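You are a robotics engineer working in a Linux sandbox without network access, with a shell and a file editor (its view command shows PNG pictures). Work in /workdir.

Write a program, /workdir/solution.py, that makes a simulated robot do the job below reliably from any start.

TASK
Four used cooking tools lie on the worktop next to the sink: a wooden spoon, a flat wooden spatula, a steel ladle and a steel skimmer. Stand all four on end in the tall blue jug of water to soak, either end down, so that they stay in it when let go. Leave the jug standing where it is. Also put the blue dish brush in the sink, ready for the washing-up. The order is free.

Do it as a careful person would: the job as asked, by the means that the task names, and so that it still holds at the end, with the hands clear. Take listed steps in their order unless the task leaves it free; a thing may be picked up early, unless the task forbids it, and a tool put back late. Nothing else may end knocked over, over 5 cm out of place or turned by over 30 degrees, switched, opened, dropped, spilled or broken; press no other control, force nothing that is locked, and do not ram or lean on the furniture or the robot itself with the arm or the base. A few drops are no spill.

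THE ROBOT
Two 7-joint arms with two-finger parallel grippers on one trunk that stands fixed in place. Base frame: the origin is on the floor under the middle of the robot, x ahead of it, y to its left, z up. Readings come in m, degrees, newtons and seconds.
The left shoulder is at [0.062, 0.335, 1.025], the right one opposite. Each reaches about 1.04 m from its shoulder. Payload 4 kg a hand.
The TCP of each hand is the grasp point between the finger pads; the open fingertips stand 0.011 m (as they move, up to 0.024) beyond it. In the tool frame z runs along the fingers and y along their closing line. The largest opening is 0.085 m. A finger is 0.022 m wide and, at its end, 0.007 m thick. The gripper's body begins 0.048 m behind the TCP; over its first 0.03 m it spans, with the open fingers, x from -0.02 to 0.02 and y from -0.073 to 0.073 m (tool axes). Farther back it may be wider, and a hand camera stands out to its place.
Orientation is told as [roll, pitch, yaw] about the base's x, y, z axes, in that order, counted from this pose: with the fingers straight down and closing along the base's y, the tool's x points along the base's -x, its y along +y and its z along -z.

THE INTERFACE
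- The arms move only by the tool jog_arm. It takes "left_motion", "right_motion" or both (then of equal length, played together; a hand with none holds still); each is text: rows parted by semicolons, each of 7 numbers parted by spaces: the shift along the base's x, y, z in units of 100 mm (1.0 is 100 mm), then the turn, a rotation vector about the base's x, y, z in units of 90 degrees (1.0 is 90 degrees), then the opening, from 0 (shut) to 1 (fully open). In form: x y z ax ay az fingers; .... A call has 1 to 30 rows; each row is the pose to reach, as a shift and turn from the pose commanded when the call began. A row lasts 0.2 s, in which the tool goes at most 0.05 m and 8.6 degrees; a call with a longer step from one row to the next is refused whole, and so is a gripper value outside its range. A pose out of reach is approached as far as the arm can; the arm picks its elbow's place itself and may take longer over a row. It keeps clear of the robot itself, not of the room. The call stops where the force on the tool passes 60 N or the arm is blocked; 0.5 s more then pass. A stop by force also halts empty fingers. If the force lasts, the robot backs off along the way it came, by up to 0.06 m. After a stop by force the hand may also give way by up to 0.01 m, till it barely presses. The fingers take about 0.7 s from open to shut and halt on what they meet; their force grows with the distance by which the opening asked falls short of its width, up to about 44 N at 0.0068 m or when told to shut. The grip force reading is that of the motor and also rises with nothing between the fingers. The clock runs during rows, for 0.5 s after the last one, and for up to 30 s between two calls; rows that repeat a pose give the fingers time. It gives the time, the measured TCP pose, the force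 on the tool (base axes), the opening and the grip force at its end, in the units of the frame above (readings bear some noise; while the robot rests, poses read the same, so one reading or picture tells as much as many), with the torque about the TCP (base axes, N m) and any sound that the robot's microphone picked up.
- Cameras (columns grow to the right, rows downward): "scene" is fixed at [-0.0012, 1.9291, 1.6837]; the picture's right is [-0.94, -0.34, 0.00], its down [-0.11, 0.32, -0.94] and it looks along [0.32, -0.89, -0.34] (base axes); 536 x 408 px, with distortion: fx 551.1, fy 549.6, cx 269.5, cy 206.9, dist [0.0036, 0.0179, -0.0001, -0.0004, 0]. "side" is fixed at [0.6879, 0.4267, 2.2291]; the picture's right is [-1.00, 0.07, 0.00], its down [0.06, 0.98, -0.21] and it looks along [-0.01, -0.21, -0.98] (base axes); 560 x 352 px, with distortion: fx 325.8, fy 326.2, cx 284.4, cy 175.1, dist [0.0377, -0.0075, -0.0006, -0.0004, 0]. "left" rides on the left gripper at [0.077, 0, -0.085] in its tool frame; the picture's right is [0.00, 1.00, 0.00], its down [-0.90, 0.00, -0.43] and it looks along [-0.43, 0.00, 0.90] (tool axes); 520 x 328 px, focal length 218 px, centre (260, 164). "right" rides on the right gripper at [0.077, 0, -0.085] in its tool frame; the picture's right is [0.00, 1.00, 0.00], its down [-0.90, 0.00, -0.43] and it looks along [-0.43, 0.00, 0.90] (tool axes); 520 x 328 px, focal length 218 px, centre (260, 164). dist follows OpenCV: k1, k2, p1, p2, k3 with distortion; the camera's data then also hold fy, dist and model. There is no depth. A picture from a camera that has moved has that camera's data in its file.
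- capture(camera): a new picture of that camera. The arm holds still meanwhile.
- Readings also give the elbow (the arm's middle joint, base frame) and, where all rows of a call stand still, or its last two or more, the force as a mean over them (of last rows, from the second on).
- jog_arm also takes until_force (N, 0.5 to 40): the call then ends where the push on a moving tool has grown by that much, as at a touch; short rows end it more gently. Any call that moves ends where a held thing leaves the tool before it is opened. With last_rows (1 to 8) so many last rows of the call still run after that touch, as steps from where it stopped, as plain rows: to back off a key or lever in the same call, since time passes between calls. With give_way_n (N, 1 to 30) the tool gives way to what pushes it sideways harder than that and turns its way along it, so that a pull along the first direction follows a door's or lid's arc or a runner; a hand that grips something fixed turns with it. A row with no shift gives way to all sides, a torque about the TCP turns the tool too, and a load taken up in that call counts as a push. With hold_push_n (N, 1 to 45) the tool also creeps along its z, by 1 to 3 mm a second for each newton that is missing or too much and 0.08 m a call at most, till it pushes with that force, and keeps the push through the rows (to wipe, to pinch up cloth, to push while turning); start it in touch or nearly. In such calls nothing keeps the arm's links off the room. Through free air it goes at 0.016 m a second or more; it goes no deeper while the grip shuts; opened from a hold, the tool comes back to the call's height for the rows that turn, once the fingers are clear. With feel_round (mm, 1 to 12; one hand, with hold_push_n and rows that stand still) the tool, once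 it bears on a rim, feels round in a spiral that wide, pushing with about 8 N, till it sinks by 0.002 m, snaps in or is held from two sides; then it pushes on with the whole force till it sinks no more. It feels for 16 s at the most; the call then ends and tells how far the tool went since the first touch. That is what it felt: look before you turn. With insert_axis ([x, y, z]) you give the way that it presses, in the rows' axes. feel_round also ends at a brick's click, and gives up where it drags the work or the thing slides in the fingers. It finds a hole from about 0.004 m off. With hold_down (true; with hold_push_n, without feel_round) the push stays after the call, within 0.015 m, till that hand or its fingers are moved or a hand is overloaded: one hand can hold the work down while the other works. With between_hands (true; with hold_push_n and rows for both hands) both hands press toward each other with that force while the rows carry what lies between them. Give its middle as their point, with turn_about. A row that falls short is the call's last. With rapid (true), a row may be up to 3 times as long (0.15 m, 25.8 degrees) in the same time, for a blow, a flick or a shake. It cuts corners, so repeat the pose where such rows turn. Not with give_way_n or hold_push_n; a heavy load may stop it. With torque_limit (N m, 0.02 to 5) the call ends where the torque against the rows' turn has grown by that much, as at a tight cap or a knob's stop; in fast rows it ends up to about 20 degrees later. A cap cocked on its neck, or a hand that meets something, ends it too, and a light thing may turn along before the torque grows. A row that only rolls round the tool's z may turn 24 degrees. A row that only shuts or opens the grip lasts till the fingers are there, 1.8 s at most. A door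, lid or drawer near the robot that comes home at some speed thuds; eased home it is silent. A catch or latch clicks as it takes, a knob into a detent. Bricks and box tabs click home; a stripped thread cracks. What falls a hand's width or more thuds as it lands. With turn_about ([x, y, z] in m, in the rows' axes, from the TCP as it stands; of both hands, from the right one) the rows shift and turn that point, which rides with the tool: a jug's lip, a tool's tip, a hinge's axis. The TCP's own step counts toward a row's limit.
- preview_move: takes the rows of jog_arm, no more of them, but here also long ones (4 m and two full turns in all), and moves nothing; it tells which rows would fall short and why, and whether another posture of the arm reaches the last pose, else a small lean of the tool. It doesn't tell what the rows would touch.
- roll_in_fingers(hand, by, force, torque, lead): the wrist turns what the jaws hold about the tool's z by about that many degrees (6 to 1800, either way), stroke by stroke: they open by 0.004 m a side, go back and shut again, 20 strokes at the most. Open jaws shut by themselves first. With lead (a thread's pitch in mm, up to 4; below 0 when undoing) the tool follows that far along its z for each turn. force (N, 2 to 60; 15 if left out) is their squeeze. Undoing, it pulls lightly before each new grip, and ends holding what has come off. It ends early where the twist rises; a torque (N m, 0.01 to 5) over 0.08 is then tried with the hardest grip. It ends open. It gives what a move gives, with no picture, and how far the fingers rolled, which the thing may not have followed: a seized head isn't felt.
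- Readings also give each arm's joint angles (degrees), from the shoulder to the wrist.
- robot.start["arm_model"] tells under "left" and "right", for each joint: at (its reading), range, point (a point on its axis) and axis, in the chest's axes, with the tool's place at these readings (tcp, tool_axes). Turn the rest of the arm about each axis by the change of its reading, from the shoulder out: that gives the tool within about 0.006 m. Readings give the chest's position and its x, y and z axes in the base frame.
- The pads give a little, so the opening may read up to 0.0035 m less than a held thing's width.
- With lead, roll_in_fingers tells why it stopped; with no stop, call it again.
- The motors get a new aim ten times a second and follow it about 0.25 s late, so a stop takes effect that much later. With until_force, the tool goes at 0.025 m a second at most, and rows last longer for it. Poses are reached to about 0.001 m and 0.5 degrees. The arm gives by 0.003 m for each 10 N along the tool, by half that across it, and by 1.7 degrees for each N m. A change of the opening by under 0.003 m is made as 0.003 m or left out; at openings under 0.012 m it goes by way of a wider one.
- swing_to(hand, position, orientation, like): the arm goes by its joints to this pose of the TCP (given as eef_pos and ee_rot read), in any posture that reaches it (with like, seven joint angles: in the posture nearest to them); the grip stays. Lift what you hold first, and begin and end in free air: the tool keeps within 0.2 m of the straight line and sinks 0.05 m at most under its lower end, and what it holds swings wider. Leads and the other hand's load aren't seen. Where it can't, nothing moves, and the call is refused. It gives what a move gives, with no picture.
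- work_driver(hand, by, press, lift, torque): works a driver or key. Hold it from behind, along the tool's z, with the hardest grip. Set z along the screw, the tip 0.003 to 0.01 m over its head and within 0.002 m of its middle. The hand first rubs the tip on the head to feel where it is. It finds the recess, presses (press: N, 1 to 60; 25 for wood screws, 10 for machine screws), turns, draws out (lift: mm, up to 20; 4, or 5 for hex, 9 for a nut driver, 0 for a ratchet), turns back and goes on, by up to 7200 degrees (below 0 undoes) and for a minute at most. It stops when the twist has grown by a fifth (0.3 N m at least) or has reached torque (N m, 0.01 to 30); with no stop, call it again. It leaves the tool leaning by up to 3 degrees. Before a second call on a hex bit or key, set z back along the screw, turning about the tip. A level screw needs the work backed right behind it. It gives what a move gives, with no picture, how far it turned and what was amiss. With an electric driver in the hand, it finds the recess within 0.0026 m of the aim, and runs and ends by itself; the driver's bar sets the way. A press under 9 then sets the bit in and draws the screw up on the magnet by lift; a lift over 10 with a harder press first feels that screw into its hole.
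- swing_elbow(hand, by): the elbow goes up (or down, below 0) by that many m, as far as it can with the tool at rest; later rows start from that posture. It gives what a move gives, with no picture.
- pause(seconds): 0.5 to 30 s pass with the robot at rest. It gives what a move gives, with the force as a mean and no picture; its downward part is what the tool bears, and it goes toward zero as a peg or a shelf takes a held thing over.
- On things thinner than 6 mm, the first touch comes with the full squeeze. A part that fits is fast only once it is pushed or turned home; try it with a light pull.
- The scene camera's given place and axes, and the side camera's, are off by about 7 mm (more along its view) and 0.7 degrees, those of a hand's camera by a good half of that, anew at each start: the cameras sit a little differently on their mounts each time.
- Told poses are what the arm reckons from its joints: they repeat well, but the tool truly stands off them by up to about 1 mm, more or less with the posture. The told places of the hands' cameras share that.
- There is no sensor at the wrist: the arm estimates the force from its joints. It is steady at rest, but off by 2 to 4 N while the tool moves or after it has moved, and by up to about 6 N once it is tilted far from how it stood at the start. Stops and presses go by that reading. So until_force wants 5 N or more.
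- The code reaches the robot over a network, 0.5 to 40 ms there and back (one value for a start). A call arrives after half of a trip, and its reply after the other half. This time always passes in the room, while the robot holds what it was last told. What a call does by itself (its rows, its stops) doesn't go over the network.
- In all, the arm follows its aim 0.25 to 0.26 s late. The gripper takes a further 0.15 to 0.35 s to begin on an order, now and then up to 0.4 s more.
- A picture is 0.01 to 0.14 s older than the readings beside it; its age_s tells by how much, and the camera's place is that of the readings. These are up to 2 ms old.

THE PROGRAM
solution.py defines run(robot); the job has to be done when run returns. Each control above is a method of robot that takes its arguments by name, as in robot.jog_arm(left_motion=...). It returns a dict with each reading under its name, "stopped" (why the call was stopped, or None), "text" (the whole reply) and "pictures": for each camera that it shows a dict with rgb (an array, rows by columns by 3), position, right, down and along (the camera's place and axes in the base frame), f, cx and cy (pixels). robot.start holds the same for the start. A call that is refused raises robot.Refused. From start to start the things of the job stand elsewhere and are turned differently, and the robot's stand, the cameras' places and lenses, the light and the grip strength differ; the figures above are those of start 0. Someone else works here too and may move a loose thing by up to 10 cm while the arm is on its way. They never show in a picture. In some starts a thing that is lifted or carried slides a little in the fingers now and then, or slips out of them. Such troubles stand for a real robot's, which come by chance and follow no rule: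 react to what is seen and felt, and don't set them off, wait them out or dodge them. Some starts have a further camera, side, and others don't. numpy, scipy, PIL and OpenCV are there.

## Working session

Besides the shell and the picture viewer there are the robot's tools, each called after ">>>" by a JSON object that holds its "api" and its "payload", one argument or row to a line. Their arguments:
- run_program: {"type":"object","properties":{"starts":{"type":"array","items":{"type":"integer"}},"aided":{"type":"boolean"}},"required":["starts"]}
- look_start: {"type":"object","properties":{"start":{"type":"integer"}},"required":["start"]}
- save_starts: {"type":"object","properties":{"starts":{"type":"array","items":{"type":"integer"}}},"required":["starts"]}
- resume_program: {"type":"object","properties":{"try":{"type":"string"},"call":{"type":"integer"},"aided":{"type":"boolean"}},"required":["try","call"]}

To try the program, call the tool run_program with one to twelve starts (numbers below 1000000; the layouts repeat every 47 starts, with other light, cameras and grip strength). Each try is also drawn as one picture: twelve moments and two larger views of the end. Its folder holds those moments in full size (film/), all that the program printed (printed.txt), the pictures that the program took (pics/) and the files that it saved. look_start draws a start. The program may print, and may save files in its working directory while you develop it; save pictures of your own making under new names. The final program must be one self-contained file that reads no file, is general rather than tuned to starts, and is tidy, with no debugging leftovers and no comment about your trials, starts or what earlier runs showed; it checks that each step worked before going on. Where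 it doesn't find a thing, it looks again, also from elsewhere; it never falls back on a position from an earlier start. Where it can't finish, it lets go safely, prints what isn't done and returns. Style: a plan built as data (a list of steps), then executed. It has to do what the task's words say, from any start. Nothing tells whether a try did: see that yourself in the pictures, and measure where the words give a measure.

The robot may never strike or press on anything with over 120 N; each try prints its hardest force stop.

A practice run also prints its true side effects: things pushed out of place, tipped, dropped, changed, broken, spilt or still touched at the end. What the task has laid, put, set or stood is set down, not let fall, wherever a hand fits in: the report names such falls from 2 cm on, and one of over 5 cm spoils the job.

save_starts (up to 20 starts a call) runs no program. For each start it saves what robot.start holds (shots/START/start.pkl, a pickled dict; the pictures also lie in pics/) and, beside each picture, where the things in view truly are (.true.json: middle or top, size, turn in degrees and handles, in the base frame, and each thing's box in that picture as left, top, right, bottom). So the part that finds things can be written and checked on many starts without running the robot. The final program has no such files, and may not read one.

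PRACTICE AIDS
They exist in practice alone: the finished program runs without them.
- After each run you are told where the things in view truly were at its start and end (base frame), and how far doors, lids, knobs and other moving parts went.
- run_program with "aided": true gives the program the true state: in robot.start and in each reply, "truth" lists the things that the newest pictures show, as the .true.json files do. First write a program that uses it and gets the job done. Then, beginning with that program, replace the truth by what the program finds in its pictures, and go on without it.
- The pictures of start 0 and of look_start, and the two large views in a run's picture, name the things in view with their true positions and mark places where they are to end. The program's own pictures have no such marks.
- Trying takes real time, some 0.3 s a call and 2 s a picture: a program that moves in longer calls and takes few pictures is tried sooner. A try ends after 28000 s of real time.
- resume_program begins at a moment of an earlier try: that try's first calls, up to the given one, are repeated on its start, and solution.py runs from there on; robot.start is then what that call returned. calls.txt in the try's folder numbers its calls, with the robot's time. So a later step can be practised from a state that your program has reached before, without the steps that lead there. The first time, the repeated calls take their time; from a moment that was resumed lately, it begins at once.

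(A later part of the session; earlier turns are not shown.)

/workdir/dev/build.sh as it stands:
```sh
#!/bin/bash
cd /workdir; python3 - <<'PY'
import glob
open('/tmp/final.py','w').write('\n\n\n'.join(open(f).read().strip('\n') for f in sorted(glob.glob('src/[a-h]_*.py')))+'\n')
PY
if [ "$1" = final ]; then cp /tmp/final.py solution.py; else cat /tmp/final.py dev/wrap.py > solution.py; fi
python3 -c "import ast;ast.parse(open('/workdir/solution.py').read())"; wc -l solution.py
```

```bash
cd /workdir && cat src/h*.py
```

```text
# ---------------------------------------------------------------- doing the job

THINGS = (BRUSH, SPATULA, SPOON, LADLE, SKIMMER)
ATTEMPTS = 12
TOUCH = 6.0      # the push, in newtons, that counts as a touch
EMPTY = 0.004    # fingers that shut farther than this hold nothing
# Views that cover the worktop, in the kitchen's frame: x and y of the spot, yaw and tilt of the hand, distance.
SCAN = ((-0.1, -0.42, 60, 15, 0.32), (0, -0.6, 0, 15, 0.38), (-0.12, -0.8, -60, 15, 0.32), (0.14, -0.66, 0, 45, 0.42))
SCAN_TWISTS = (0, 35, -35)


class Eyes:
    """Takes pictures with the hands' cameras and keeps the world up to date with them."""

    def __init__(self, robot, world, arms):
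        self.robot, self.world = robot, world
        self.album = {arm: [] for arm in arms}
        self.matches = {arm: [] for arm in arms}

    def picture(self, arm):
        return View(self.robot.capture(camera=arm.side)["pictures"][arm.side], arm)

    def learn(self, view):
        """Use the first views of the worktop to calibrate their camera."""
        album, matches = self.album[view.arm], self.matches[view.arm]
        if len(album) < 9:
            spots = carry(self.world.kitchen, level_grid((11, 13), 0.05).reshape(-1, 3) + [0, -0.65, WORKTOP])
            matches += [(earlier, view, speck_pairs(earlier, view, spots)) for earlier in album]
            album.append(view)
            calibrate(view.arm, matches)

    def update_jug(self, views, afresh=False):
        pose = find_jug(views, self.world, None if afresh else self.world.jug)
        if pose is not None:
            shift = 0 if self.world.jug is None else (pose - self.world.jug)[:3, 3]
            self.world.soaking = {tool: shifted(place, shift) for tool, place in self.world.soaking.items()}
            self.world.jug = pose
        return pose is not None

    def update_lying(self, views, thing, **options):
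        pose = find_lying(views, thing, self.world, **options)
        if pose is not None:
            self.world.lying[thing] = pose
        return pose is not None

    def update_neighbours(self, views, but):
        """Follow the other things that lie in full view."""
        for thing, pose in list(self.world.lying.items()):
            if thing != but and clearness(views, thing, pose, 0.8) > 0:
                if not self.update_lying(views, thing, search=False):
                    self.update_lying(views, thing)

    def update_soaking(self, views, tool):
        """Tells whether this tool shows in the jug, and follows the others there."""
        world = self.world
        alike = [other for other in world.soaking if other.material == tool.material]
        all_round = leaning(world.jug, np.outer(range(0, 360, 90), [1, 0, 1]))
        guesses = [world.soaking[tool]] if tool in world.soaking else all_round
        poses = [pose for guess in guesses if (pose := find_soaking(views, tool, world, guess, alike)) is not None]
        if poses:
            world.soaking[tool] = poses[0]
        for other, guess in world.soaking.items():
            pose = None if other is tool else find_soaking(views, other, world, guess, world.soaking)
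            world.soaking[other] = guess if pose is None else pose
        return bool(poses)

    def update_hold(self, view, grasp):
        hold = find_hold(view, grasp)
        if hold is not None:
            grasp.hold = hold


class Job:
    """The steps of the plan. Each raises Trouble where it cannot show that it has worked."""

    def __init__(self, robot):
        self.robot = robot
        self.arms = [Arm(robot, side) for side in ("left", "right")]
        self.world = World()
        self.planner = Planner(self.world, self.arms)
        self.eyes = Eyes(robot, self.world, self.arms)
        self.busy = None      # the arm that is out over the worktop
        self.grasp = None     # what it holds
        self.trail = []       # the poses by which it has carried that
        self.handled = set()
        self.doubted = []     # places that a last look has not borne out

    # -- moving

    def load(self, arm):
        holds = self.grasp is not None and self.grasp.arm is arm
        return carry_balls(self.grasp.hold, self.grasp.thing.balls) if holds else NOTHING

    def check(self, arm, stopped=None):
        if len(self.load(arm)) and arm.width < EMPTY:
            raise Trouble("the %s slipped out of the fingers" % self.grasp.thing.name)
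        if stopped:
            raise Trouble("the %s arm was stopped" % arm.side)

    def glide(self, arm, poses, **options):
        stopped = arm.glide(poses, **options)
        self.check(arm, stopped or np.linalg.norm((arm.pose - poses[-1])[:3, 3]) > 0.01)

    def feel(self, arm, poses, step):
        """Go through the poses until the hand meets something; tells whether it did."""
        stopped = arm.glide(poses, step=step, until_force=TOUCH)
        self.check(arm)
        return stopped is not None

    def lower(self, arm, poses, slack):
        """Go down through the poses, twice going on after a stop; tells whether the last is reached within a slack."""
        for _ in range(3):
            self.feel(arm, [pose for pose in poses[:-1] if pose[2, 3] < arm.pose[2, 3]] + [poses[-1]], 0.005)
            if arm.pose[2, 3] < poses[-1][2, 3] + slack:
                return True
        return False

    def follow(self, arm, route, goal):
        """Swing along a route to the goal pose; False if the arm has taken another posture on the way."""
        stops = [stop for a, b in zip([arm.joints, *route], route) for stop in arm.stages(a, b)]
        for joints, pose in zip(stops, [*arm.forward(np.array(stops))[1][:-1], goal]):
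            try:
                stopped = arm.swing(pose, joints)
            except self.robot.Refused:
                _, way = arm.forward(np.linspace(arm.joints, joints, 6)[1:-1])
                stopped = arm.glide([*way, pose], step=0.02, step_degrees=4.0)
            self.check(arm, stopped)
            if np.abs(arm.joints - joints).max() > 25 and pose is not goal:
                return False
        return np.linalg.norm((arm.pose - goal)[:3, 3]) < 0.01

    def travel(self, arm, poses):
        """Go to the first of the poses, in a posture that suits the others."""
        for _ in range(4):
            postures = self.planner.postures(arm, poses)
            route = None if postures is None else self.planner.route(arm, postures[0], self.load(arm))
            if route is None:
                break
            if self.follow(arm, route, poses[0]):
                return
        raise Trouble("the %s arm finds no clear way" % arm.side)

    def convey(self, arm, poses):
        """Carry through the poses in one gentle move, or else by swings from one to the next."""
        if arm.can_glide(poses):
            self.check(arm, arm.glide(poses, step=0.02, step_degrees=5.0))
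        else:
            for k in range(len(poses) - 1):
                self.travel(arm, poses[k:])
        if np.linalg.norm((arm.pose - poses[-1])[:3]) > 0.05:
            self.travel(arm, poses[-1:])

    def outlook(self, arm, outward):
        """A pose high in front of the shoulder, turned outward by so many degrees, that overlooks the room."""
        yaw = outward * np.sign(arm.shoulder[1])
        return frame(arm.shoulder * [1, 1, 0] + 0.38 * heading(yaw) + 1.33 * UP, facing(yaw, 62))

    def engage(self, arm):
        """Let one arm work, or none, with the other out of its way."""
        if self.busy not in (None, arm):
            self.travel(self.busy, [self.outlook(self.busy, 30)])
        self.busy = arm

    def withdraw(self, arm):
        """Draw the empty hand out into free air."""
        poses = [lifted(arm, arm.pose, 0.06), back_off(arm.pose, 0.06), back_off(arm.pose, 0.1)]
        if self.planner.hand_gap([arm.pose], arm.width) < 0.03:
            gaps = [self.planner.hand_gap(between(arm.pose, pose, 0.03, 90), arm.width) for pose in poses]
            arm.glide([poses[np.argmax(gaps)]], step=0.012)

    # -- looking

    def look_at(self, arm, target, distance, axes):
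        """A list with one view of the target; empty where the arm cannot get one."""
        self.engage(arm)
        if arm.opening < 0.085:
            self.withdraw(arm)
            arm.set_fingers(0.085)
        pose = self.planner.vantage(arm, target, distance, axes)
        try:
            if pose is None:
                return []
            self.travel(arm, [pose])
        except Trouble:
            return []
        return [self.eyes.picture(arm)]

    def scan(self, twist=0):
        """Views that cover the worktop."""
        arm = self.planner.nearest_arm(self.world.spot(0.1, -0.68) if self.world.jug is None else self.world.jug[:3, 3])
        ahead = bearing(self.world.kitchen[:3, 0]) + twist
        views = [view for x, y, yaw, tilt, distance in SCAN
                 for view in self.look_at(arm, self.world.spot(x, y), distance, facing(ahead + yaw, tilt))]
        if not views:
            raise Trouble("the worktop cannot be looked over")
        for view in views:
            self.eyes.learn(view)
        return views

    def look_into_jug(self, aside=0):
        jug = self.world.jug[:3, 3]
        arm = self.planner.nearest_arm(jug)
        return self.look_at(arm, jug + 0.21 * UP, 0.3, facing(bearing(jug - arm.shoulder) + aside, 78))

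    def look_into_sink(self, aside):
        sink = self.world.spot(-0.02, 0, SINK_FLOOR)
        arm = self.planner.nearest_arm(sink)
        return self.look_at(arm, sink, 0.42, facing(bearing(sink - arm.shoulder) + aside, 40))

    def survey(self):
        """Find the sink, the worktop, the jug and all that lies about."""
        world, views = self.world, []
        for turns in ((-5, 30), (-35, 60)):
            for arm, outward in itertools.product(self.arms, turns):
                self.travel(arm, [self.outlook(arm, outward)])
                views.append(self.eyes.picture(arm))
            world.kitchen = find_kitchen(views)
            if world.kitchen is not None and self.eyes.update_jug(views):
                break
        if world.kitchen is None:
            raise Trouble("the sink is not to be seen")
        for view in views:
            self.eyes.learn(view)
        for twist in SCAN_TWISTS:
            near = self.scan(twist)
            views += near
            world.kitchen = fit_level(views, KITCHEN, world.kitchen, (0.006, 0.006), 0.5)[0]
            if self.eyes.update_jug(views, afresh=True):
                break
        if world.jug is None:
            raise Trouble("the jug is not to be seen")
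        world.clutter = find_sponge(views, world)
        for thing in THINGS:
            self.eyes.update_lying(near, thing)

    def search(self, thing):
        """Look everywhere for a thing that is not where it was expected; tells whether it is at its goal."""
        world = self.world
        world.lying.pop(thing, None)
        for twist in SCAN_TWISTS:
            views = self.scan(twist)
            self.eyes.update_jug(views)
            self.eyes.update_neighbours(views, thing)
            if self.eyes.update_lying(views, thing):
                return False
            if thing in world.soaking:
                return True
        if self.shows_at_goal(thing):
            return True
        raise NoWay("the %s is not to be seen" % thing.name)

    def shows_at_goal(self, thing):
        """Look, from several sides if need be, whether the brush lies in the sink or a tool stands in the jug."""
        look = self.look_into_sink if thing is BRUSH else self.look_into_jug
        for views in filter(None, map(look, (0, 30, -30))):
            if lies_in_sink(views, thing, self.world) if thing is BRUSH else self.eyes.update_soaking(views, thing):
                return True
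        return False

    def look_closely(self, grasp):
        """Tells whether the thing lies in plain view at or near the place of the grasp."""
        thing = grasp.thing
        middle = carry(self.world.lying[thing], thing.spine(0.58 * thing.length))
        views = self.look_at(grasp.arm, middle, 0.25, grasp.pose[:3, :3])
        if not views:
            return False
        self.eyes.learn(views[0])
        found = self.eyes.update_lying(views, thing)
        self.eyes.update_neighbours(views, thing)
        return found

    def confirm(self, arm, pose, test, *arguments):
        """Test a last view before the fingers shut or open. A place that has been found anew is not doubted twice."""
        place = pose[:3, 3]
        if any(np.linalg.norm(place - other) < 0.008 for other in self.doubted):
            return True
        if test(self.eyes.picture(arm), *arguments):
            return True
        self.doubted.append(place)
        return False

    # -- picking up and putting down

    def take(self, grasp):
        arm, thing, world = grasp.arm, grasp.thing, self.world
        approach = [lifted(arm, grasp.pose, height) for height in (LIFT + 0.005, 0.025, 0.004)]
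        arm.set_fingers(grasp.opening)
        self.travel(arm, [*approach, *grasp.onward])
        if not self.confirm(arm, grasp.pose, still_lies, thing, world, grasp.way[0]):
            raise Trouble("the %s is not where it was" % thing.name)
        if not self.lower(arm, approach[1:], 0.006):
            raise Trouble("something is in the way of the fingers")
        if grasp.floor_gap < 0.003:
            self.feel(arm, [shifted(grasp.pose, -0.008 * UP)], 0.0012)
        else:
            self.feel(arm, [grasp.pose], 0.002)
        arm.set_fingers(0.0)
        if not 0.65 < arm.width / thing.handle_width < 1.3:
            arm.set_fingers(grasp.opening)
            raise Trouble("the fingers missed the %s" % thing.name)
        grasp.hold = np.linalg.inv(arm.pose) @ grasp.pose @ grasp.hold
        grasp.hold[1, 3] -= carry(grasp.hold, thing.spine(grasp.way[0]))[1]
        grasp.pose = arm.pose
        self.grasp, self.trail = grasp, []
        self.handled.add(thing)
        del world.lying[thing]
        self.glide(arm, [lifted(arm, arm.pose, 0.025), lifted(arm, arm.pose, LIFT)], step=0.01)

    def let_go(self, opening):
        arm, self.grasp = self.grasp.arm, None
        arm.set_fingers(opening)

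    def set_down(self, poses):
        """Lower what is held through the poses until it rests, let go and go back up."""
        grasp, arm = self.grasp, self.grasp.arm
        self.travel(arm, poses)
        if not self.lower(arm, [*poses[1:-1], shifted(poses[-1], 0.012 * UP)], 0.018):
            self.glide(arm, [poses[0]], step=0.012)
            raise Trouble("something is in the way of the %s" % grasp.thing.name)
        self.feel(arm, [shifted(poses[-1], -0.032 * UP)], 0.0015)
        self.glide(arm, [shifted(arm.pose, 0.0015 * UP)])
        place = arm.pose @ grasp.hold
        self.let_go(min(grasp.opening, 0.05))
        self.glide(arm, poses[-2::-1], step=0.012)
        return place

    def lay(self, pose):
        """Lay what is held on the worktop, at this TCP pose."""
        thing, arm = self.grasp.thing, self.grasp.arm
        place = self.set_down([lifted(arm, pose, LIFT), lifted(arm, pose, 0.025), pose])
        self.world.lying[thing] = frame([*place[:2, 3], WORKTOP + thing.rest], turn(UP, bearing(place[:3, 0])))

    def put_in_sink(self):
        poses = self.planner.sink_placement(self.grasp.arm, self.grasp.hold)
        if poses is None:
            raise Trouble("there is no room in the sink")
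        self.set_down(poses)

    def stand_in_jug(self):
        grasp, arm, tool = self.grasp, self.grasp.arm, self.grasp.thing
        self.trail = [arm.pose, *grasp.onward]
        self.convey(arm, grasp.onward)
        view = self.eyes.picture(arm)
        self.eyes.update_hold(view, grasp)
        self.eyes.update_jug([view.without(carry_balls(arm.pose, self.load(arm)))])
        blocked = []
        for _ in range(4):
            poses = self.planner.insertion(arm, tool, grasp.hold, blocked)
            if poses is None:
                break
            places = poses @ grasp.hold
            if self.insert(places):
                return
            blocked.append(bearing(places[-1, :3, 0]))
        raise Trouble("the %s does not go into the jug" % tool.name)

    def insert(self, places):
        """Take the held tool through these places into the jug and let go; False if it is back out for lack of room."""
        grasp, arm = self.grasp, self.grasp.arm
        poses = places @ np.linalg.inv(grasp.hold)
        way = self.planner.way_up(arm, poses[0], self.load(arm))
        if way is not None:
            self.convey(arm, way)
        if way is None or not arm.can_glide(poses):
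            self.travel(arm, poses)
        self.eyes.update_hold(self.eyes.picture(arm), grasp)
        near, entry, inside, bottom, leant = places @ np.linalg.inv(grasp.hold)
        self.glide(arm, [near, entry], step=0.012)
        if not self.lower(arm, [inside, shifted(bottom, 0.012 * UP)], 0.013):
            self.glide(arm, [inside, entry, near] if arm.pose[2, 3] < inside[2, 3] else [entry, near], step=0.008)
            return False
        if not self.confirm(arm, self.world.jug, jug_is_below, self.world):
            self.glide(arm, [inside, entry, near], step=0.008)
            raise Trouble("the jug is not where it was")
        self.feel(arm, [shifted(bottom, -0.012 * UP)], 0.0012)
        height = arm.pose[2, 3] - bottom[2, 3]
        self.world.soaking[grasp.thing] = places[-1]
        self.feel(arm, [shifted(pose, (height + 0.002) * UP) for pose in (bottom, leant)], 0.004)
        self.let_go(0.032)
        self.glide(arm, [back_off(arm.pose, 0.05), back_off(arm.pose, 0.11)], step=0.01)
        return True

    def recover(self):
        """After trouble: lay down what is still held, and get the hand clear."""
        arm = self.busy
        if self.grasp is not None and arm.width > EMPTY:
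            try:
                if self.trail and arm.pose[2, 0] > 0.5:
                    self.travel(arm, self.trail[::-1])
                    self.convey(arm, self.trail[-2::-1])
                self.lay(self.grasp.pose)
            except (Trouble, self.robot.Refused):
                if self.grasp is not None and arm.width > EMPTY:
                    arm.glide([shifted(arm.pose, -0.4 * UP)], step=0.005, until_force=TOUCH)
        if self.grasp is not None:
            self.let_go(0.04)
        if arm is not None:
            self.withdraw(arm)

    # -- the steps

    def advance(self, thing):
        """One move that takes a thing to its goal or to a handier place; tells whether it is seen at its goal."""
        world = self.world
        lost = thing not in world.lying
        if lost and self.search(thing):
            return True
        if thing not in self.handled and world.is_pinned(thing):
            raise NoWay("another tool lies on the %s" % thing.name)
        if thing is not BRUSH and not any(self.eyes.update_jug(look()) for look in (self.look_into_jug, self.scan)):
            raise Trouble("the jug is not to be seen")
        grasp, _ = self.planner.next_move(thing)
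        if not self.look_closely(grasp) and (thing in world.soaking or not lost):
            del world.lying[thing]
            return thing in world.soaking
        world.soaking.pop(thing, None)
        grasp, spot = self.planner.next_move(thing)
        self.engage(grasp.arm)
        self.take(grasp)
        if spot is not None:
            self.lay(spot @ np.linalg.inv(grasp.hold))
            return False
        if thing is BRUSH:
            self.put_in_sink()
        else:
            self.stand_in_jug()
        return self.shows_at_goal(thing)

    def bring(self, thing):
        """Take a thing to its goal, trying anew after a miss or a slip."""
        if self.world.jug is None:
            raise Trouble("the worktop has not been made out")
        last = Trouble("the %s is not seen at its goal" % thing.name)
        for _ in range(ATTEMPTS):
            try:
                if self.advance(thing):
                    return
            except NoWay:
                raise
            except (Trouble, self.robot.Refused) as trouble:
                last = trouble
                self.recover()
        raise Trouble(str(last))

    def rest(self):
        self.recover()
        self.engage(None)


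PLAN = [
    ("look over the worktop", Job.survey, ()),
    ("put the dish brush in the sink", Job.bring, (BRUSH,)),
    ("stand the wooden spatula in the jug", Job.bring, (SPATULA,)),
    ("stand the ladle in the jug", Job.bring, (LADLE,)),
    ("stand the skimmer in the jug", Job.bring, (SKIMMER,)),
    ("stand the wooden spoon in the jug", Job.bring, (SPOON,)),
    ("take the hands clear", Job.rest, ()),
]


def run(robot):
    """Work through the plan. A step for which there is no way yet waits until a later one has made room."""
    job, waiting, undone = Job(robot), list(PLAN), {}
    while PLAN[-1] in waiting:
        for step in waiting:
            words, action, arguments = step
            try:
                action(job, *arguments)
                undone.pop(words, None)
            except (Trouble, robot.Refused) as trouble:
                undone[words] = trouble
                if isinstance(trouble, NoWay):
                    continue
            waiting.remove(step)
            break
    for words, trouble in undone.items():
        print("Not done: %s (%s)." % (words, trouble))
```

```bash
cd /workdir && cat src/f*.py src/g*.py
```

```text
# ---------------------------------------------------------------- pictures

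def ramp(values, low, high):
    return np.clip((values - low) / (high - low), 0, 1)


class View:
    """A picture from a hand. Its layers are brightness, warmth (both logarithmic) and the likeness to a material."""

    def __init__(self, picture, arm):
        self.arm = arm
        axes = np.transpose([picture["right"], picture["down"], picture["along"]])
        self.told = frame(picture["position"], Rotation.from_matrix(axes).as_matrix())
        self.focus = picture["f"]
        self.centre = np.array([picture["cx"], picture["cy"]]) - 0.5
        rgb = picture["rgb"].astype(np.float32)
        self.light = np.log(rgb.mean(-1) + 10)
        red, green, blue = np.moveaxis(np.log(rgb + 10), -1, 0)
        self.hidden = self.finger_shadow(arm.width)
        warmth, redness = red - blue, red - green
        grey = ~self.hidden & (np.abs(redness - 0.05) < 0.2) & (np.abs(warmth - 0.1) < 0.4) & (self.light > 4.2)
        self.warmth, self.redness = (tint - (np.median(tint[grey]) if grey.any() else 0) for tint in (warmth, redness))
        self.cache = {}

    @property
    def pose(self):
        return self.told @ self.arm.mount

    def finger_shadow(self, width):
        """The pixels that the hand's own fingers cover."""
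        mask = np.zeros(self.light.shape, np.uint8)
        tip, half = fingertip_reach(width), width / 2
        sections = [(0.012, half - 0.002, half + 0.010, tip + 0.003), (0.013, half - 0.002, half + 0.015, tip - 0.036),
                    (0.019, half - 0.008, half + 0.025, tip - 0.048), (0.02, half / 2, 0.05 + half / 2, -0.058),
                    (0.02, half / 2, 0.05 + half / 2, -0.066), (0.042, -0.01, 0.06, -0.07)]
        for side, pair in itertools.product((1, -1), zip(sections, sections[1:])):
            corners = np.array([[x, side * y, z] for depth, *ys, z in pair for x in (depth, -depth) for y in ys])
            local = (corners - CAMERA_PLACE) @ CAMERA_AXES
            pixels = local[:, :2] / local[:, 2:] * self.focus + self.centre
            cv2.fillConvexPoly(mask, cv2.convexHull(pixels.astype(np.int32)), 1)
        return mask > 0

    def without(self, balls):
        """The view less the pixels that these balls cover."""
        mask = self.hidden.astype(np.uint8)
        for ball, pixel in zip(balls, self.pixels(balls[:, :3])):
            radius = round((ball[3] + 0.002) / self.pixel_size(ball[:3])) + 1
            cv2.circle(mask, tuple(np.rint(pixel).astype(int).tolist()), radius, 1, -1)
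        rest = copy.copy(self)
        rest.hidden, rest.cache = mask > 0, {}
        return rest

    def likeness(self, material):
        warmth, redness = (cv2.GaussianBlur(tint, (0, 0), 0.6) for tint in (self.warmth, self.redness))
        if material == "wood":
            return ramp(warmth, 0.1, 0.3) * ramp(redness - 0.5 * warmth, 0.12, 0.04)
        if material == "blue":
            return ramp(-warmth, 0.15, 0.4)
        if material == "green":
            return ramp(-redness, 0.1, 0.25) * ramp(warmth - redness, 0.0, 0.1)
        return ramp(np.abs(warmth), 0.4, 0.2)

    def layers(self, material, blur):
        if (material, blur) not in self.cache:
            stack = cv2.GaussianBlur(np.dstack([self.light, self.warmth, self.likeness(material)]), (0, 0), 0.5 * blur)
            stack[self.hidden] = np.nan
            self.cache[material, blur] = stack
        return self.cache[material, blur]

    def pixels(self, points):
        local = (points - self.pose[:3, 3]) @ self.pose[:3, :3]
        slopes = local[..., :2] / np.maximum(local[..., 2:], 1e-3)
        return np.clip(slopes * self.focus + self.centre, -99, 9999)

    def rays(self, pixels):
        return np.c_[(pixels - self.centre) / self.focus, np.ones(len(pixels))] @ self.pose[:3, :3].T

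    def on_level(self, pixels, height):
        rays = self.rays(pixels)
        return self.pose[:3, 3] + rays * (height - self.pose[2, 3]) / np.minimum(rays[:, 2:], -1e-3)

    def pixel_size(self, point):
        return max((point - self.pose[:3, 3]) @ self.pose[:3, 2], 0.05) / self.focus

    def sample(self, points, material, blur=1):
        return look_up(self.layers(material, blur), self.pixels(points))


def look_up(layers, pixels):
    """The layers at these pixels; nan outside the picture."""
    places = pixels.astype(np.float32).reshape(len(pixels), -1, 2)
    return cv2.remap(layers, places, None, cv2.INTER_LINEAR, borderValue=(np.nan,) * 3).reshape(*pixels.shape[:-1], 3)


def level_grid(shape, cell):
    """Points of a level grid round the origin; its rows run along x."""
    x, y = np.meshgrid(*((np.arange(n) - (n - 1) / 2) * cell for n in shape), indexing="ij")
    return np.stack([x, y, 0 * x], -1)


def speck_pairs(a, b, spots):
    """Pixels of two views that show the same specks of the worktop, near these spots."""
    cell, reach, pairs = 0.0012, 16, []
    for spot in spots:
        small = a.sample(spot + level_grid((40, 40), cell), "grey")
        large = b.sample(spot + level_grid((40 + 2 * reach, 40 + 2 * reach), cell), "grey")
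        if np.isnan(small).any() or np.isnan(large).any() or small[..., 2].min() < 0.5:
            continue
        specks = [np.clip(p[..., 0] - cv2.GaussianBlur(p[..., 0], (0, 0), 4), -0.06, 0.06) for p in (large, small)]
        match = cv2.matchTemplate(*specks, cv2.TM_CCOEFF_NORMED)
        i, j = np.unravel_index(match.argmax(), match.shape)
        if match[i, j] > 0.4 and 0 < i < 2 * reach and 0 < j < 2 * reach:
            peaks = [k + (p[2] - p[0]) / (4 * p[1] - 2 * p[0] - 2 * p[2] + 1e-9)
                     for k, p in ((i, match[i - 1:i + 2, j]), (j, match[i, j - 1:j + 2]))]
            pairs.append([a.pixels(spot), b.pixels(spot + np.append(np.subtract(peaks, reach) * cell, 0))])
    return np.reshape(pairs, (-1, 2, 2))


def calibrate(arm, matches):
    """Find how the hand's camera sits on its mount, so that its views agree about the worktop."""
    def misfit(error):
        arm.mount = frame(error[:3] * 0.004, Rotation.from_rotvec(error[3:] * 0.007).as_matrix())
        gaps = [(a.on_level(pairs[:, 0], WORKTOP) - b.on_level(pairs[:, 1], WORKTOP)).ravel() / 0.0005
                for a, b, pairs in matches]
        return np.concatenate([error, *gaps])

    misfit(optimize.least_squares(misfit, np.zeros(6), bounds=(-3, 3), loss="cauchy").x)


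# ---------------------------------------------------------------- fitting outlines to pictures

CHANCE = 0.2    # the edge strength that bare worktop shows


def edge_strength(inner, outer):
    """From 0 to 1: how much the mean layers inside and outside of a piece of outline look like a thing's edge."""
    step = np.hypot(inner[..., 0] - outer[..., 0], 0.6 * (inner[..., 1] - outer[..., 1]))
    return inner[..., 2] * step / (step + 0.1)


def edges(view, thing, poses, blur):
    """The edge strength of each piece of a thing's outline, for a stack of its poses; nan where it is out of sight."""
    outline = thing.outline(carry(np.linalg.inv(poses[0]), view.pose[:3, 3]))
    pixels = view.pixels(carry(poses, outline.reshape(-1, 3))).reshape(len(poses), *outline.shape[:2], 2)
    along = pixels[:, :, -1:] - pixels[:, :, :1]
    outward = along[..., ::-1] * [-blur, blur] / (np.linalg.norm(along, axis=-1, keepdims=True) + 1e-6)
    layers = view.layers(thing.material, blur)
    return edge_strength(*(look_up(layers, pixels + side * outward).mean(2) for side in (-1, 1)))


def support(views, thing, poses, blur=1):
    """How well the views bear out each of the poses: 0 by chance, up to about 0.6."""
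    return sum(np.nan_to_num(edges(view, thing, poses, blur) - CHANCE).mean(1) for view in views) / len(views)


def nudges(pose, pivot, steps):
    """The pose, shifted along and turned about its own axes through a pivot; one for each row of steps."""
    moves = np.tile(np.eye(4), (len(steps), 1, 1))
    moves[:, :3, :3] = Rotation.from_rotvec(steps[:, 3:], degrees=True).as_matrix()
    moves[:, :3, 3] = steps[:, :3] + pivot - moves[:, :3, :3] @ pivot
    return pose @ moves


def fit(views, thing, poses_at, spread, blurs=(2, 2, 1, 1, 1, 1), count=400):
    """The best supported pose among poses_at(rows of numbers), searched in ever smaller spreads, and its support."""
    random = np.random.default_rng(0)
    best = np.zeros((1, len(spread)))
    for k, blur in enumerate(blurs):
        parents = best[random.integers(len(best), size=count)]
        rows = np.vstack([best, parents + random.normal(size=parents.shape) * spread / 2 ** k])
        values = support(views, thing, poses_at(rows), blur)
        best = rows[np.argsort(-values)[:10]]
    return poses_at(best[:1])[0], values.max()


def fit_level(views, thing, pose, shift, degrees, **options):
    """Fit a thing that may shift and turn on the level."""
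    pivot = thing.outline(UP).mean((0, 1))
    return fit(views, thing, lambda steps: nudges(pose, pivot, steps), np.array([*shift, 0, 0, 0, degrees]), **options)


def sweep(views, thing, area, shape, cell, yaws, blur=1, free=None):
    """Likely poses of a level thing anywhere on a grid round the frame area, the best first."""
    outline = thing.outline(UP)
    middles, runs = outline.mean(1), outline[:, -1] - outline[:, 0]
    grid = carry(area, level_grid(shape, cell) + middles[:, 2].mean() * UP)
    flats = [view.sample(grid, thing.material, blur) for view in views]
    margin = int(np.linalg.norm(middles, axis=1).max() / cell) + 2
    maps = []
    for direction in np.arange(0.0, 360.0, 15.0):
        kernels = np.zeros((2, 11, 11), np.float32)
        for kernel, side in zip(kernels, (90, -90)):
            for x, y, _ in np.linspace(-4, 4, 17)[:, None] * heading(direction) + heading(direction + side):
                kernel += np.outer(*(np.maximum(0, 1 - np.abs(np.arange(-5, 6) - v)) for v in (x, y))) / 17
        strength = sum(np.nan_to_num(edge_strength(*(cv2.filter2D(flat, -1, kernel) for kernel in kernels)) - CHANCE)
                       for flat in flats)
        maps.append(np.pad(strength if free is None else strength * free(grid), margin))
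    found = []
    for yaw in yaws:
        offsets = np.rint(middles @ turn(UP, yaw).T / cell).astype(int) + margin
        kinds = np.rint((bearing(runs.T) + yaw) / 15).astype(int) % 24
        total = sum(maps[k][i:i + shape[0], j:j + shape[1]] for k, (i, j, _) in zip(kinds, offsets))
        place = level_grid(shape, cell)[np.unravel_index(total.argmax(), shape)]
        found.append((total.max(), area @ frame(place, turn(UP, yaw))))
    poses = []
    for _, pose in sorted(found, key=lambda item: -item[0]):
        if all(np.abs(carry(pose, middles) - carry(other, middles)).max() > 15 * cell for other in poses):
            poses.append(pose)
    return poses


# ---------------------------------------------------------------- finding the things

PLAIN = {"wood": 0.33, "blue": 0.33, "grey": 0.24}    # the clearness from which a thing counts as seen


def clearness(views, thing, pose, share=0.5, part=0.5, blur=1):
    """The edge strength of the weaker part of an outline, in the best of the views that take in this share of it."""
    strengths = [edges(view, thing, pose[None], blur)[0] for view in views]
    seen = [np.sort(s[np.isfinite(s)]) for s in strengths if np.isfinite(s).mean() >= share]
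    return max([s[:int(np.ceil(part * len(s)))].mean() for s in seen], default=0.0)


def best_fit(views, thing, guesses, shift, degrees, **options):
    fits = [fit_level(views, thing, guess, shift, degrees, **options) for guess in guesses]
    return max(fits, key=lambda result: result[1])[0]


def find_kitchen(views):
    """The frame of the sink and its worktop, or None."""
    guesses = sweep(views, KITCHEN, frame([0.7, 0, 0]), (250, 360), 0.008, np.arange(-75, 76, 1.5), blur=3)
    top = level_grid((8, 9), 0.07).reshape(-1, 3) + [0.02, -0.63, WORKTOP]
    guesses = [guess for guess in guesses if np.linalg.inv(guess)[0, 3] < FRONT_EDGE - 0.2
               and likeness_at(views, "grey", carry(guess, top)[None])[0] > 0.25 / len(views)]
    if not guesses:
        return None
    pose = best_fit(views, KITCHEN, guesses[:4], (0.015, 0.015), 1.5, blurs=(4, 3, 2, 2, 1, 1))
    strengths = np.nan_to_num([edges(view, KITCHEN, pose[None], 2)[0] for view in views]).max(0)
    return pose if (strengths > 0.35).mean() > 0.6 else None


def find_lying(views, thing, world, search=True):
    """The pose of a thing near where it last lay or, with a search, anywhere on the worktop; or None."""
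    views = [view.without(world.cover(thing)) for view in views]
    guesses = [world.lying[thing]] if thing in world.lying else []
    if search:
        area = world.kitchen @ frame([0, -0.63, WORKTOP + thing.rest])
        margin = 0.008 if thing.material == "grey" else -0.06
        guesses += sweep(views, thing, area, (380, 440), 0.002, np.arange(0, 360, 3),
                         free=lambda grid: world.over_worktop(grid, margin))[:5]
    pose = best_fit(views, thing, guesses, (0.012, 0.004), 1.5)
    part, blur = (0.75, 2) if thing is BRUSH else (0.5, 1)    # the brush may have rolled onto its back
    return pose if clearness(views, thing, pose, 0.5, part, blur) > PLAIN[thing.material] else None


def still_lies(view, thing, world, station):
    """Whether a view from close over a thing shows this station of its handle where it is expected."""
    views, expected = [view.without(world.cover(thing))], world.lying[thing]
    pose, _ = fit_level(views, thing, expected, (0.012, 0.004), 1.5, blurs=(3, 3, 2, 2, 2))
    shift = np.linalg.norm(carry(pose - expected, thing.spine(station)))
    return shift < 0.008 and clearness(views, thing, pose, 0.15, blur=3) > 0.27


def lies_in_sink(views, thing, world):
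    """Whether the views show a thing on the floor of the sink."""
    area = world.kitchen @ frame([0, 0, SINK_FLOOR + thing.rest])
    guesses = sweep(views, thing, area, (180, 230), 0.002, np.arange(0, 360, 3))[:5]
    pose = best_fit(views, thing, guesses, (0.012, 0.004), 1.5)
    return clearness(views, thing, pose, 0.4, 1.0, 2) > PLAIN[thing.material]


def likeness_at(views, material, points):
    """The mean likeness to a material of each row of points, less one half; what is out of sight counts as 0."""
    return sum(np.nan_to_num(view.sample(points, material)[..., 2] - 0.5).mean(-1) for view in views) / len(views)


def find_jug(views, world, known):
    """The jug's frame, or None. If it has hardly moved, the views only refine the known one."""
    if not views:
        return None
    spots = carry(world.kitchen, level_grid((66, 76), 0.01).reshape(-1, 3) + [0.02, -0.63, WORKTOP])
    body = np.vstack([arc(z * UP, 0.035, 0.035, 0, 351)[::5] for z in (0.02, 0.07, 0.12, 0.18)])
    bluest = frame(spots[likeness_at(views, "blue", spots[:, None] + body).argmax()])
    guesses = [bluest] if known is None else [bluest, known]
    pose = best_fit(views, JUG, guesses, (0.015, 0.015), 0, blurs=(5, 4, 3, 2, 2, 1, 1))
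    if clearness(views, JUG, pose, 0.6, 1.0, 2) < 0.38:
        return None
    if known is not None and np.linalg.norm((pose - known)[:3, 3]) < 0.02:
        return shifted(known, 0.3 * (pose - known)[:3, 3])
    turned = nudges(pose, 0 * UP, np.outer(np.arange(0, 360, 4), np.eye(6)[5]))
    handles = carry(turned, pieces(JUG.HANDLE, 0.03).reshape(-1, 3))
    votes = np.zeros(len(turned))
    for view in views:
        sight = unit((handles - view.pose[:3, 3])[..., :2])
        offset = (pose[:3, 3] - view.pose[:3, 3])[:2]
        beside = np.abs(sight @ [-offset[1], offset[0]]) > JUG_OUTER + 0.008
        votes += (np.nan_to_num(view.sample(handles, "blue", 3)[..., 2] - 0.25) * beside).sum(1)
    return turned[votes.argmax()]


def jug_is_below(view, world):
    """Whether the blue that shows past the fingers is where the jug is expected."""
    rings = np.vstack([arc(z * UP, JUG_OUTER + 0.015, JUG_OUTER + 0.015, 0, 351) for z in (0, JUG_RIM)])
    expected = np.zeros(view.light.shape, np.uint8)
    cv2.fillConvexPoly(expected, cv2.convexHull(view.pixels(carry(world.jug, rings)).astype(np.int32)), 1)
    blue = expected[(view.likeness("blue") > 0.9) & (view.light > 3.3)]
    return blue.sum() > 250 and blue.mean() > 0.6


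def find_sponge(views, world):
    """Balls that fill the sponge, which has a green top."""
    spots = carry(world.kitchen, level_grid((44, 50), 0.015).reshape(-1, 3) + [0.02, -0.63, WORKTOP + 0.032])
    green = spots[likeness_at(views, "green", spots[:, None]) > 0.2 / len(views)]
    return np.c_[green - 0.012 * UP, np.full(len(green), 0.02)]


@dataclass(frozen=True)
class Head:
    """The part of a tool that shows above the fingers, or above the jug."""
    tool: Utensil

    @property
    def material(self):
        return self.tool.material

    def outline(self, eye):
        outline = self.tool.outline(eye)
        return outline[outline[:, 0, 0] > 0.2]


def find_hold(view, grasp):
    """The held tool in the hand's frame, after any sliding or turning between the fingers; None if it is unclear."""
    tool, grip, held = grasp.thing, grasp.thing.spine(grasp.way[0]), grasp.arm.pose @ grasp.hold
    pose, _ = fit([view], Head(tool), lambda steps: nudges(held, grip, steps), np.array([0.01, 0.001, 0, 0, 3.0, 0]),
                  blurs=(6, 5, 4, 3, 2, 2), count=900)
    if clearness([view], Head(tool), pose, 0.3, 1.0, 2) < 0.35:
        return None
    change = np.linalg.inv(held) @ pose
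    pitch, doubt = -np.degrees(np.arcsin(change[2, 0])), min(3 + 600 * tool.rest, 9)
    step = [(carry(change, grip) - grip)[0], 0, 0, 0, pitch - np.clip(pitch, -doubt, doubt), 0]
    return nudges(grasp.hold, grip, np.array([step]))[0]


def leaning(jug, angles):
    """Poses of a tool in the jug, for rows of: where it rests on the rim, how far askew its foot is, its twist."""
    toward, askew, twist = np.transpose(angles)
    feet = jug[:3, 3] + JUG_FLOOR * UP - (JUG_INNER - 0.007) * heading(toward + askew)
    x = unit(jug[:3, 3] + JUG_RIM * UP + (JUG_INNER - 0.004) * heading(toward) - feet)
    y = unit(np.cross(heading(twist), x))
    poses = np.tile(np.eye(4), (len(x), 1, 1))
    poses[:, :3] = np.stack([x, y, np.cross(x, y), feet], -1)
    return poses


def find_soaking(views, tool, world, pose, hiding):
    """The pose of a tool that stands in the jug near this pose, leaving out what the hiding tools cover; or None."""
    heads = world.balls_of({other: world.soaking[other] for other in hiding}, tool)
    views = [view.without(heads[heads[:, 2] > WORKTOP + JUG_RIM]) for view in views]
    angles = np.array([bearing(pose[:3, 0]), 0, bearing(pose[:3, 2])])
    pose, _ = fit(views, Head(tool),
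                  lambda steps: nudges(leaning(world.jug, angles + steps[:, :3]), tool.neck * EX, steps[:, 3:]),
                  np.array([35, 30, 35, 0.005, 0.003, 0.003, 0, 0, 0]), blurs=(4, 3, 2, 2, 1, 1), count=1500)
    return pose if clearness(views, Head(tool), pose, 0.35, 0.75, 2) > PLAIN[tool.material] + 0.1 else None
```

```bash
cd /workdir && sed -i 's/if not 0.65 < arm.width/if not 0.55 < arm.width/' src/h_job.py && dev/build.sh && cat dev/wrap.py | head -80
```

```text
1892 solution.py

# ======== development wrapper: logging only ========
import pickle, time, sys, traceback
np.set_printoptions(precision=3,suppress=True,linewidth=200)
BYNAME = {t.name: t for t in THINGS}
def true_pose(t):
    n=t['name']
    if n=='sink bowl inside': return frame([*t['top'][:2],0],turn(UP,t['yaw']+90))
    if n=='enamel jug': return frame([*t['centre'][:2],t['foot_top_z'][0]],turn(UP,t['yaw']))@frame([-0.025,0,0])
    if n=='dish brush': return frame([*t['centre'][:2],t['centre'][2]-0.02],turn(UP,t['yaw']))@frame([-0.125,0,0])
    th=BYNAME[n]
    return frame(t['centre'],turn(UP,t['yaw']+90)@turn(EY,-(t['tilt']-90)))@frame([-th.length/2,0,0])
class Spy:
    def __init__(s,r):
        s.r=r; s.start=r.start; s.Refused=r.Refused; s.T={t['name']:t for t in r.start.get('truth',[])}; s.n=0; s.calls=0; s.t=0; s.job=None; s.lines=open('log.txt','w'); s.raw=open('raw.txt','w')
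    def __getattr__(s,name):
        f=getattr(s.r,name)
        def call(**k):
            s.calls+=1
            try: rep=f(**k)
            except s.r.Refused as e:
                log('   REFUSED',name,str(e)[:150],k.get('like') and np.round(k['like']),s.job.busy and s.job.busy.joints); raise
            s.t=rep.get('t',s.t); s.last=rep
            sd=k.get('hand') or k.get('camera') or ('left' if 'left_motion' in k else 'right')
            if name in('jog_arm','swing_to'): print(s.calls,name[:5],sd[0],'n%d'%(k.get(sd+'_motion','').count(';')+1),k.get('until_force',''),rep[sd+'_eef_pos'],'F',rep[sd+'_wrist_force'],'w',rep[sd+'_gripper_width'],rep[sd+'_grasp_force'],np.round(rep[sd+'_joint angles']).astype(int),'|',rep['text'].split('\n')[0][:330],file=s.raw,flush=True)
            if rep.get('stopped') and 'until_force' not in k: log('   stop',name,rep['stopped'][:90])
            if name=='capture':
                s.n+=1; old=dict(s.T); s.T.update({t['name']:t for t in rep.get('truth') or []}); j=s.job
                for n,t in s.T.items():
                    th=BYNAME.get(n)
                    if n in old and 'centre' in t and not(j.grasp and j.grasp.thing is th) and th not in j.world.soaking and np.linalg.norm(np.subtract(t['centre'],old[n]['centre']))>0.004 and (th is None or th in j.world.lying):
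                        log('   (truth: %s'%n,old[n]['centre'],'->',t['centre'],t.get('yaw'),t.get('tilt'),')')
                fr=[f.name for f in traceback.extract_stack() if f.name in TAGS]; tag=TAGS[fr[-1]] if fr else 'pic'
                if s.thing is not None: tag+='_'+s.thing.name.split()[-1]
                w=j.world
                pickle.dump(dict(pictures=rep['pictures'],truth=s.T,tag=tag,poses={a.side:(a.pose,a.width) for a in j.arms},joints={a.side:a.joints for a in j.arms},mounts={a.side:a.mount for a in j.arms},
                    world=dict(kitchen=w.kitchen,jug=w.jug,clutter=w.clutter,lying={t.name:p for t,p in w.lying.items()},soaking={t.name:p for t,p in w.soaking.items()}),hold=j.grasp and j.grasp.hold),open('cap_%03d_%s.pkl'%(s.n,tag),'wb'))
            return rep
        return call
TAGS=dict(survey='far',scan='near',look_into_jug='check',look_into_sink='sink',look_closely='look',confirm='hover',stand_in_jug='stand',insert='via')
def log(*a): print('%4d %5.0f p%-3d'%(SPY.calls,SPY.t,SPY.n),*a,file=SPY.lines,flush=True)
def spy(owner,name,after=None,before=None):
    f=getattr(owner,name) if owner is not None else globals()[name]
    def g(*a,**k):
        if before: before(*a,**k)
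        t0=time.process_time()
        try: r=f(*a,**k)
        except Trouble as e:
            if name in('advance','survey','rest','lay'): log('TROUBLE in',name,e)
            raise
        if after:
            try: after(r,time.process_time()-t0,*a,**k)
            except Exception: log('logerr',name,traceback.format_exc()[-300:])
        return r
    if owner is None: globals()[name]=g
    else: setattr(owner,name,g)
def off(pose,th,mid=None):
    if pose is None: return 'None'
    if th.name not in SPY.T: return carry(pose,th.length/2*EX)
    t=SPY.T[th.name]; c=np.array([th.length/2,0,0.02 if th is BRUSH else 0])
    return '%s yaw%.0f tilt%d'%(np.round(1000*pose[:3,:3].T@(t['centre']-carry(pose,c))),(t['yaw']+(0 if th is BRUSH else 90)-bearing(pose[:3,0])+90)%180-90,t['tilt'])
def short(th): return th.name.split()[-1]
def a_lying(r,dt,views,thing,world,search=True):
    if thing is SPY.thing or SPY.thing is None or search: log('  lying',short(thing),'search' if search else '',off(r,thing),'' if r is None else 'c%.2f'%clearness([v.without(world.cover(thing)) for v in views],thing,r),'%.1fs'%dt)
spy(None,'find_lying',a_lying)
spy(None,'still_lies',lambda r,dt,v,t,w,s: log('  still',r,off(w.lying[t],t)))
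def perr(P,n,pt=np.zeros(3)):
    if P is None or n not in SPY.T: return P if P is None else P[:2,3]
    d=np.linalg.inv(true_pose(SPY.T[n]))@P; return np.round(np.r_[(carry(d,pt)-pt)[:2]*1000,bearing(d[:3,0])],1)
spy(None,'find_kitchen',lambda r,dt,v: log('  kitchen',perr(r,'sink bowl inside',np.array([0,-0.6,0])),'%.1fs'%dt))
spy(None,'find_jug',lambda r,dt,v,w,k: log('  jug',perr(r,'enamel jug'),'' if r is None else 'c%.2f'%clearness(v,JUG,r,0.6,1.0,2)))
spy(None,'lies_in_sink',lambda r,dt,v,t,w: log('  in sink',r))
spy(None,'jug_is_below',lambda r,dt,v,w: log('  below',r))
spy(None,'find_soaking',lambda r,dt,v,t,w,p,h: log('  soaking',short(t),off(r,t),'' if r is None else 'az%.0f'%bearing(r[:3,0])))
spy(None,'find_hold',lambda r,dt,v,g: log('  hold',off(g.arm.pose@g.hold,g.thing),'->',off(None if r is None else g.arm.pose@r,g.thing)))
spy(Planner,'next_move',lambda r,dt,s,th: log('  move',short(th),r[0].arm.side,np.round(r[0].way,2),'' if r[1] is None else 'relay to %s'%s.world.local(r[1][:3,3]),'%.1fs'%dt))
def a_ins(r,dt,s,arm,tool,hold,blocked=(),quick=False):
    if not quick: log('  insertion',None if r is None else 'az%.0f lean%.0f risk%.1f'%(bearing((r[-1]@hold)[:3,0]),np.degrees(np.arccos((r[-1]@hold)[2,0])),s.insertion_risk(tool,hold,r)),'%.1fs'%dt)
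spy(Planner,'insertion',a_ins)
spy(Planner,'route',lambda r,dt,s,arm,goal,load: (r is None or len(r)>1) and log('  route',r and len(r),arm.joints.round(),goal.round(),len(load)>0,'%.1fs'%dt))
```

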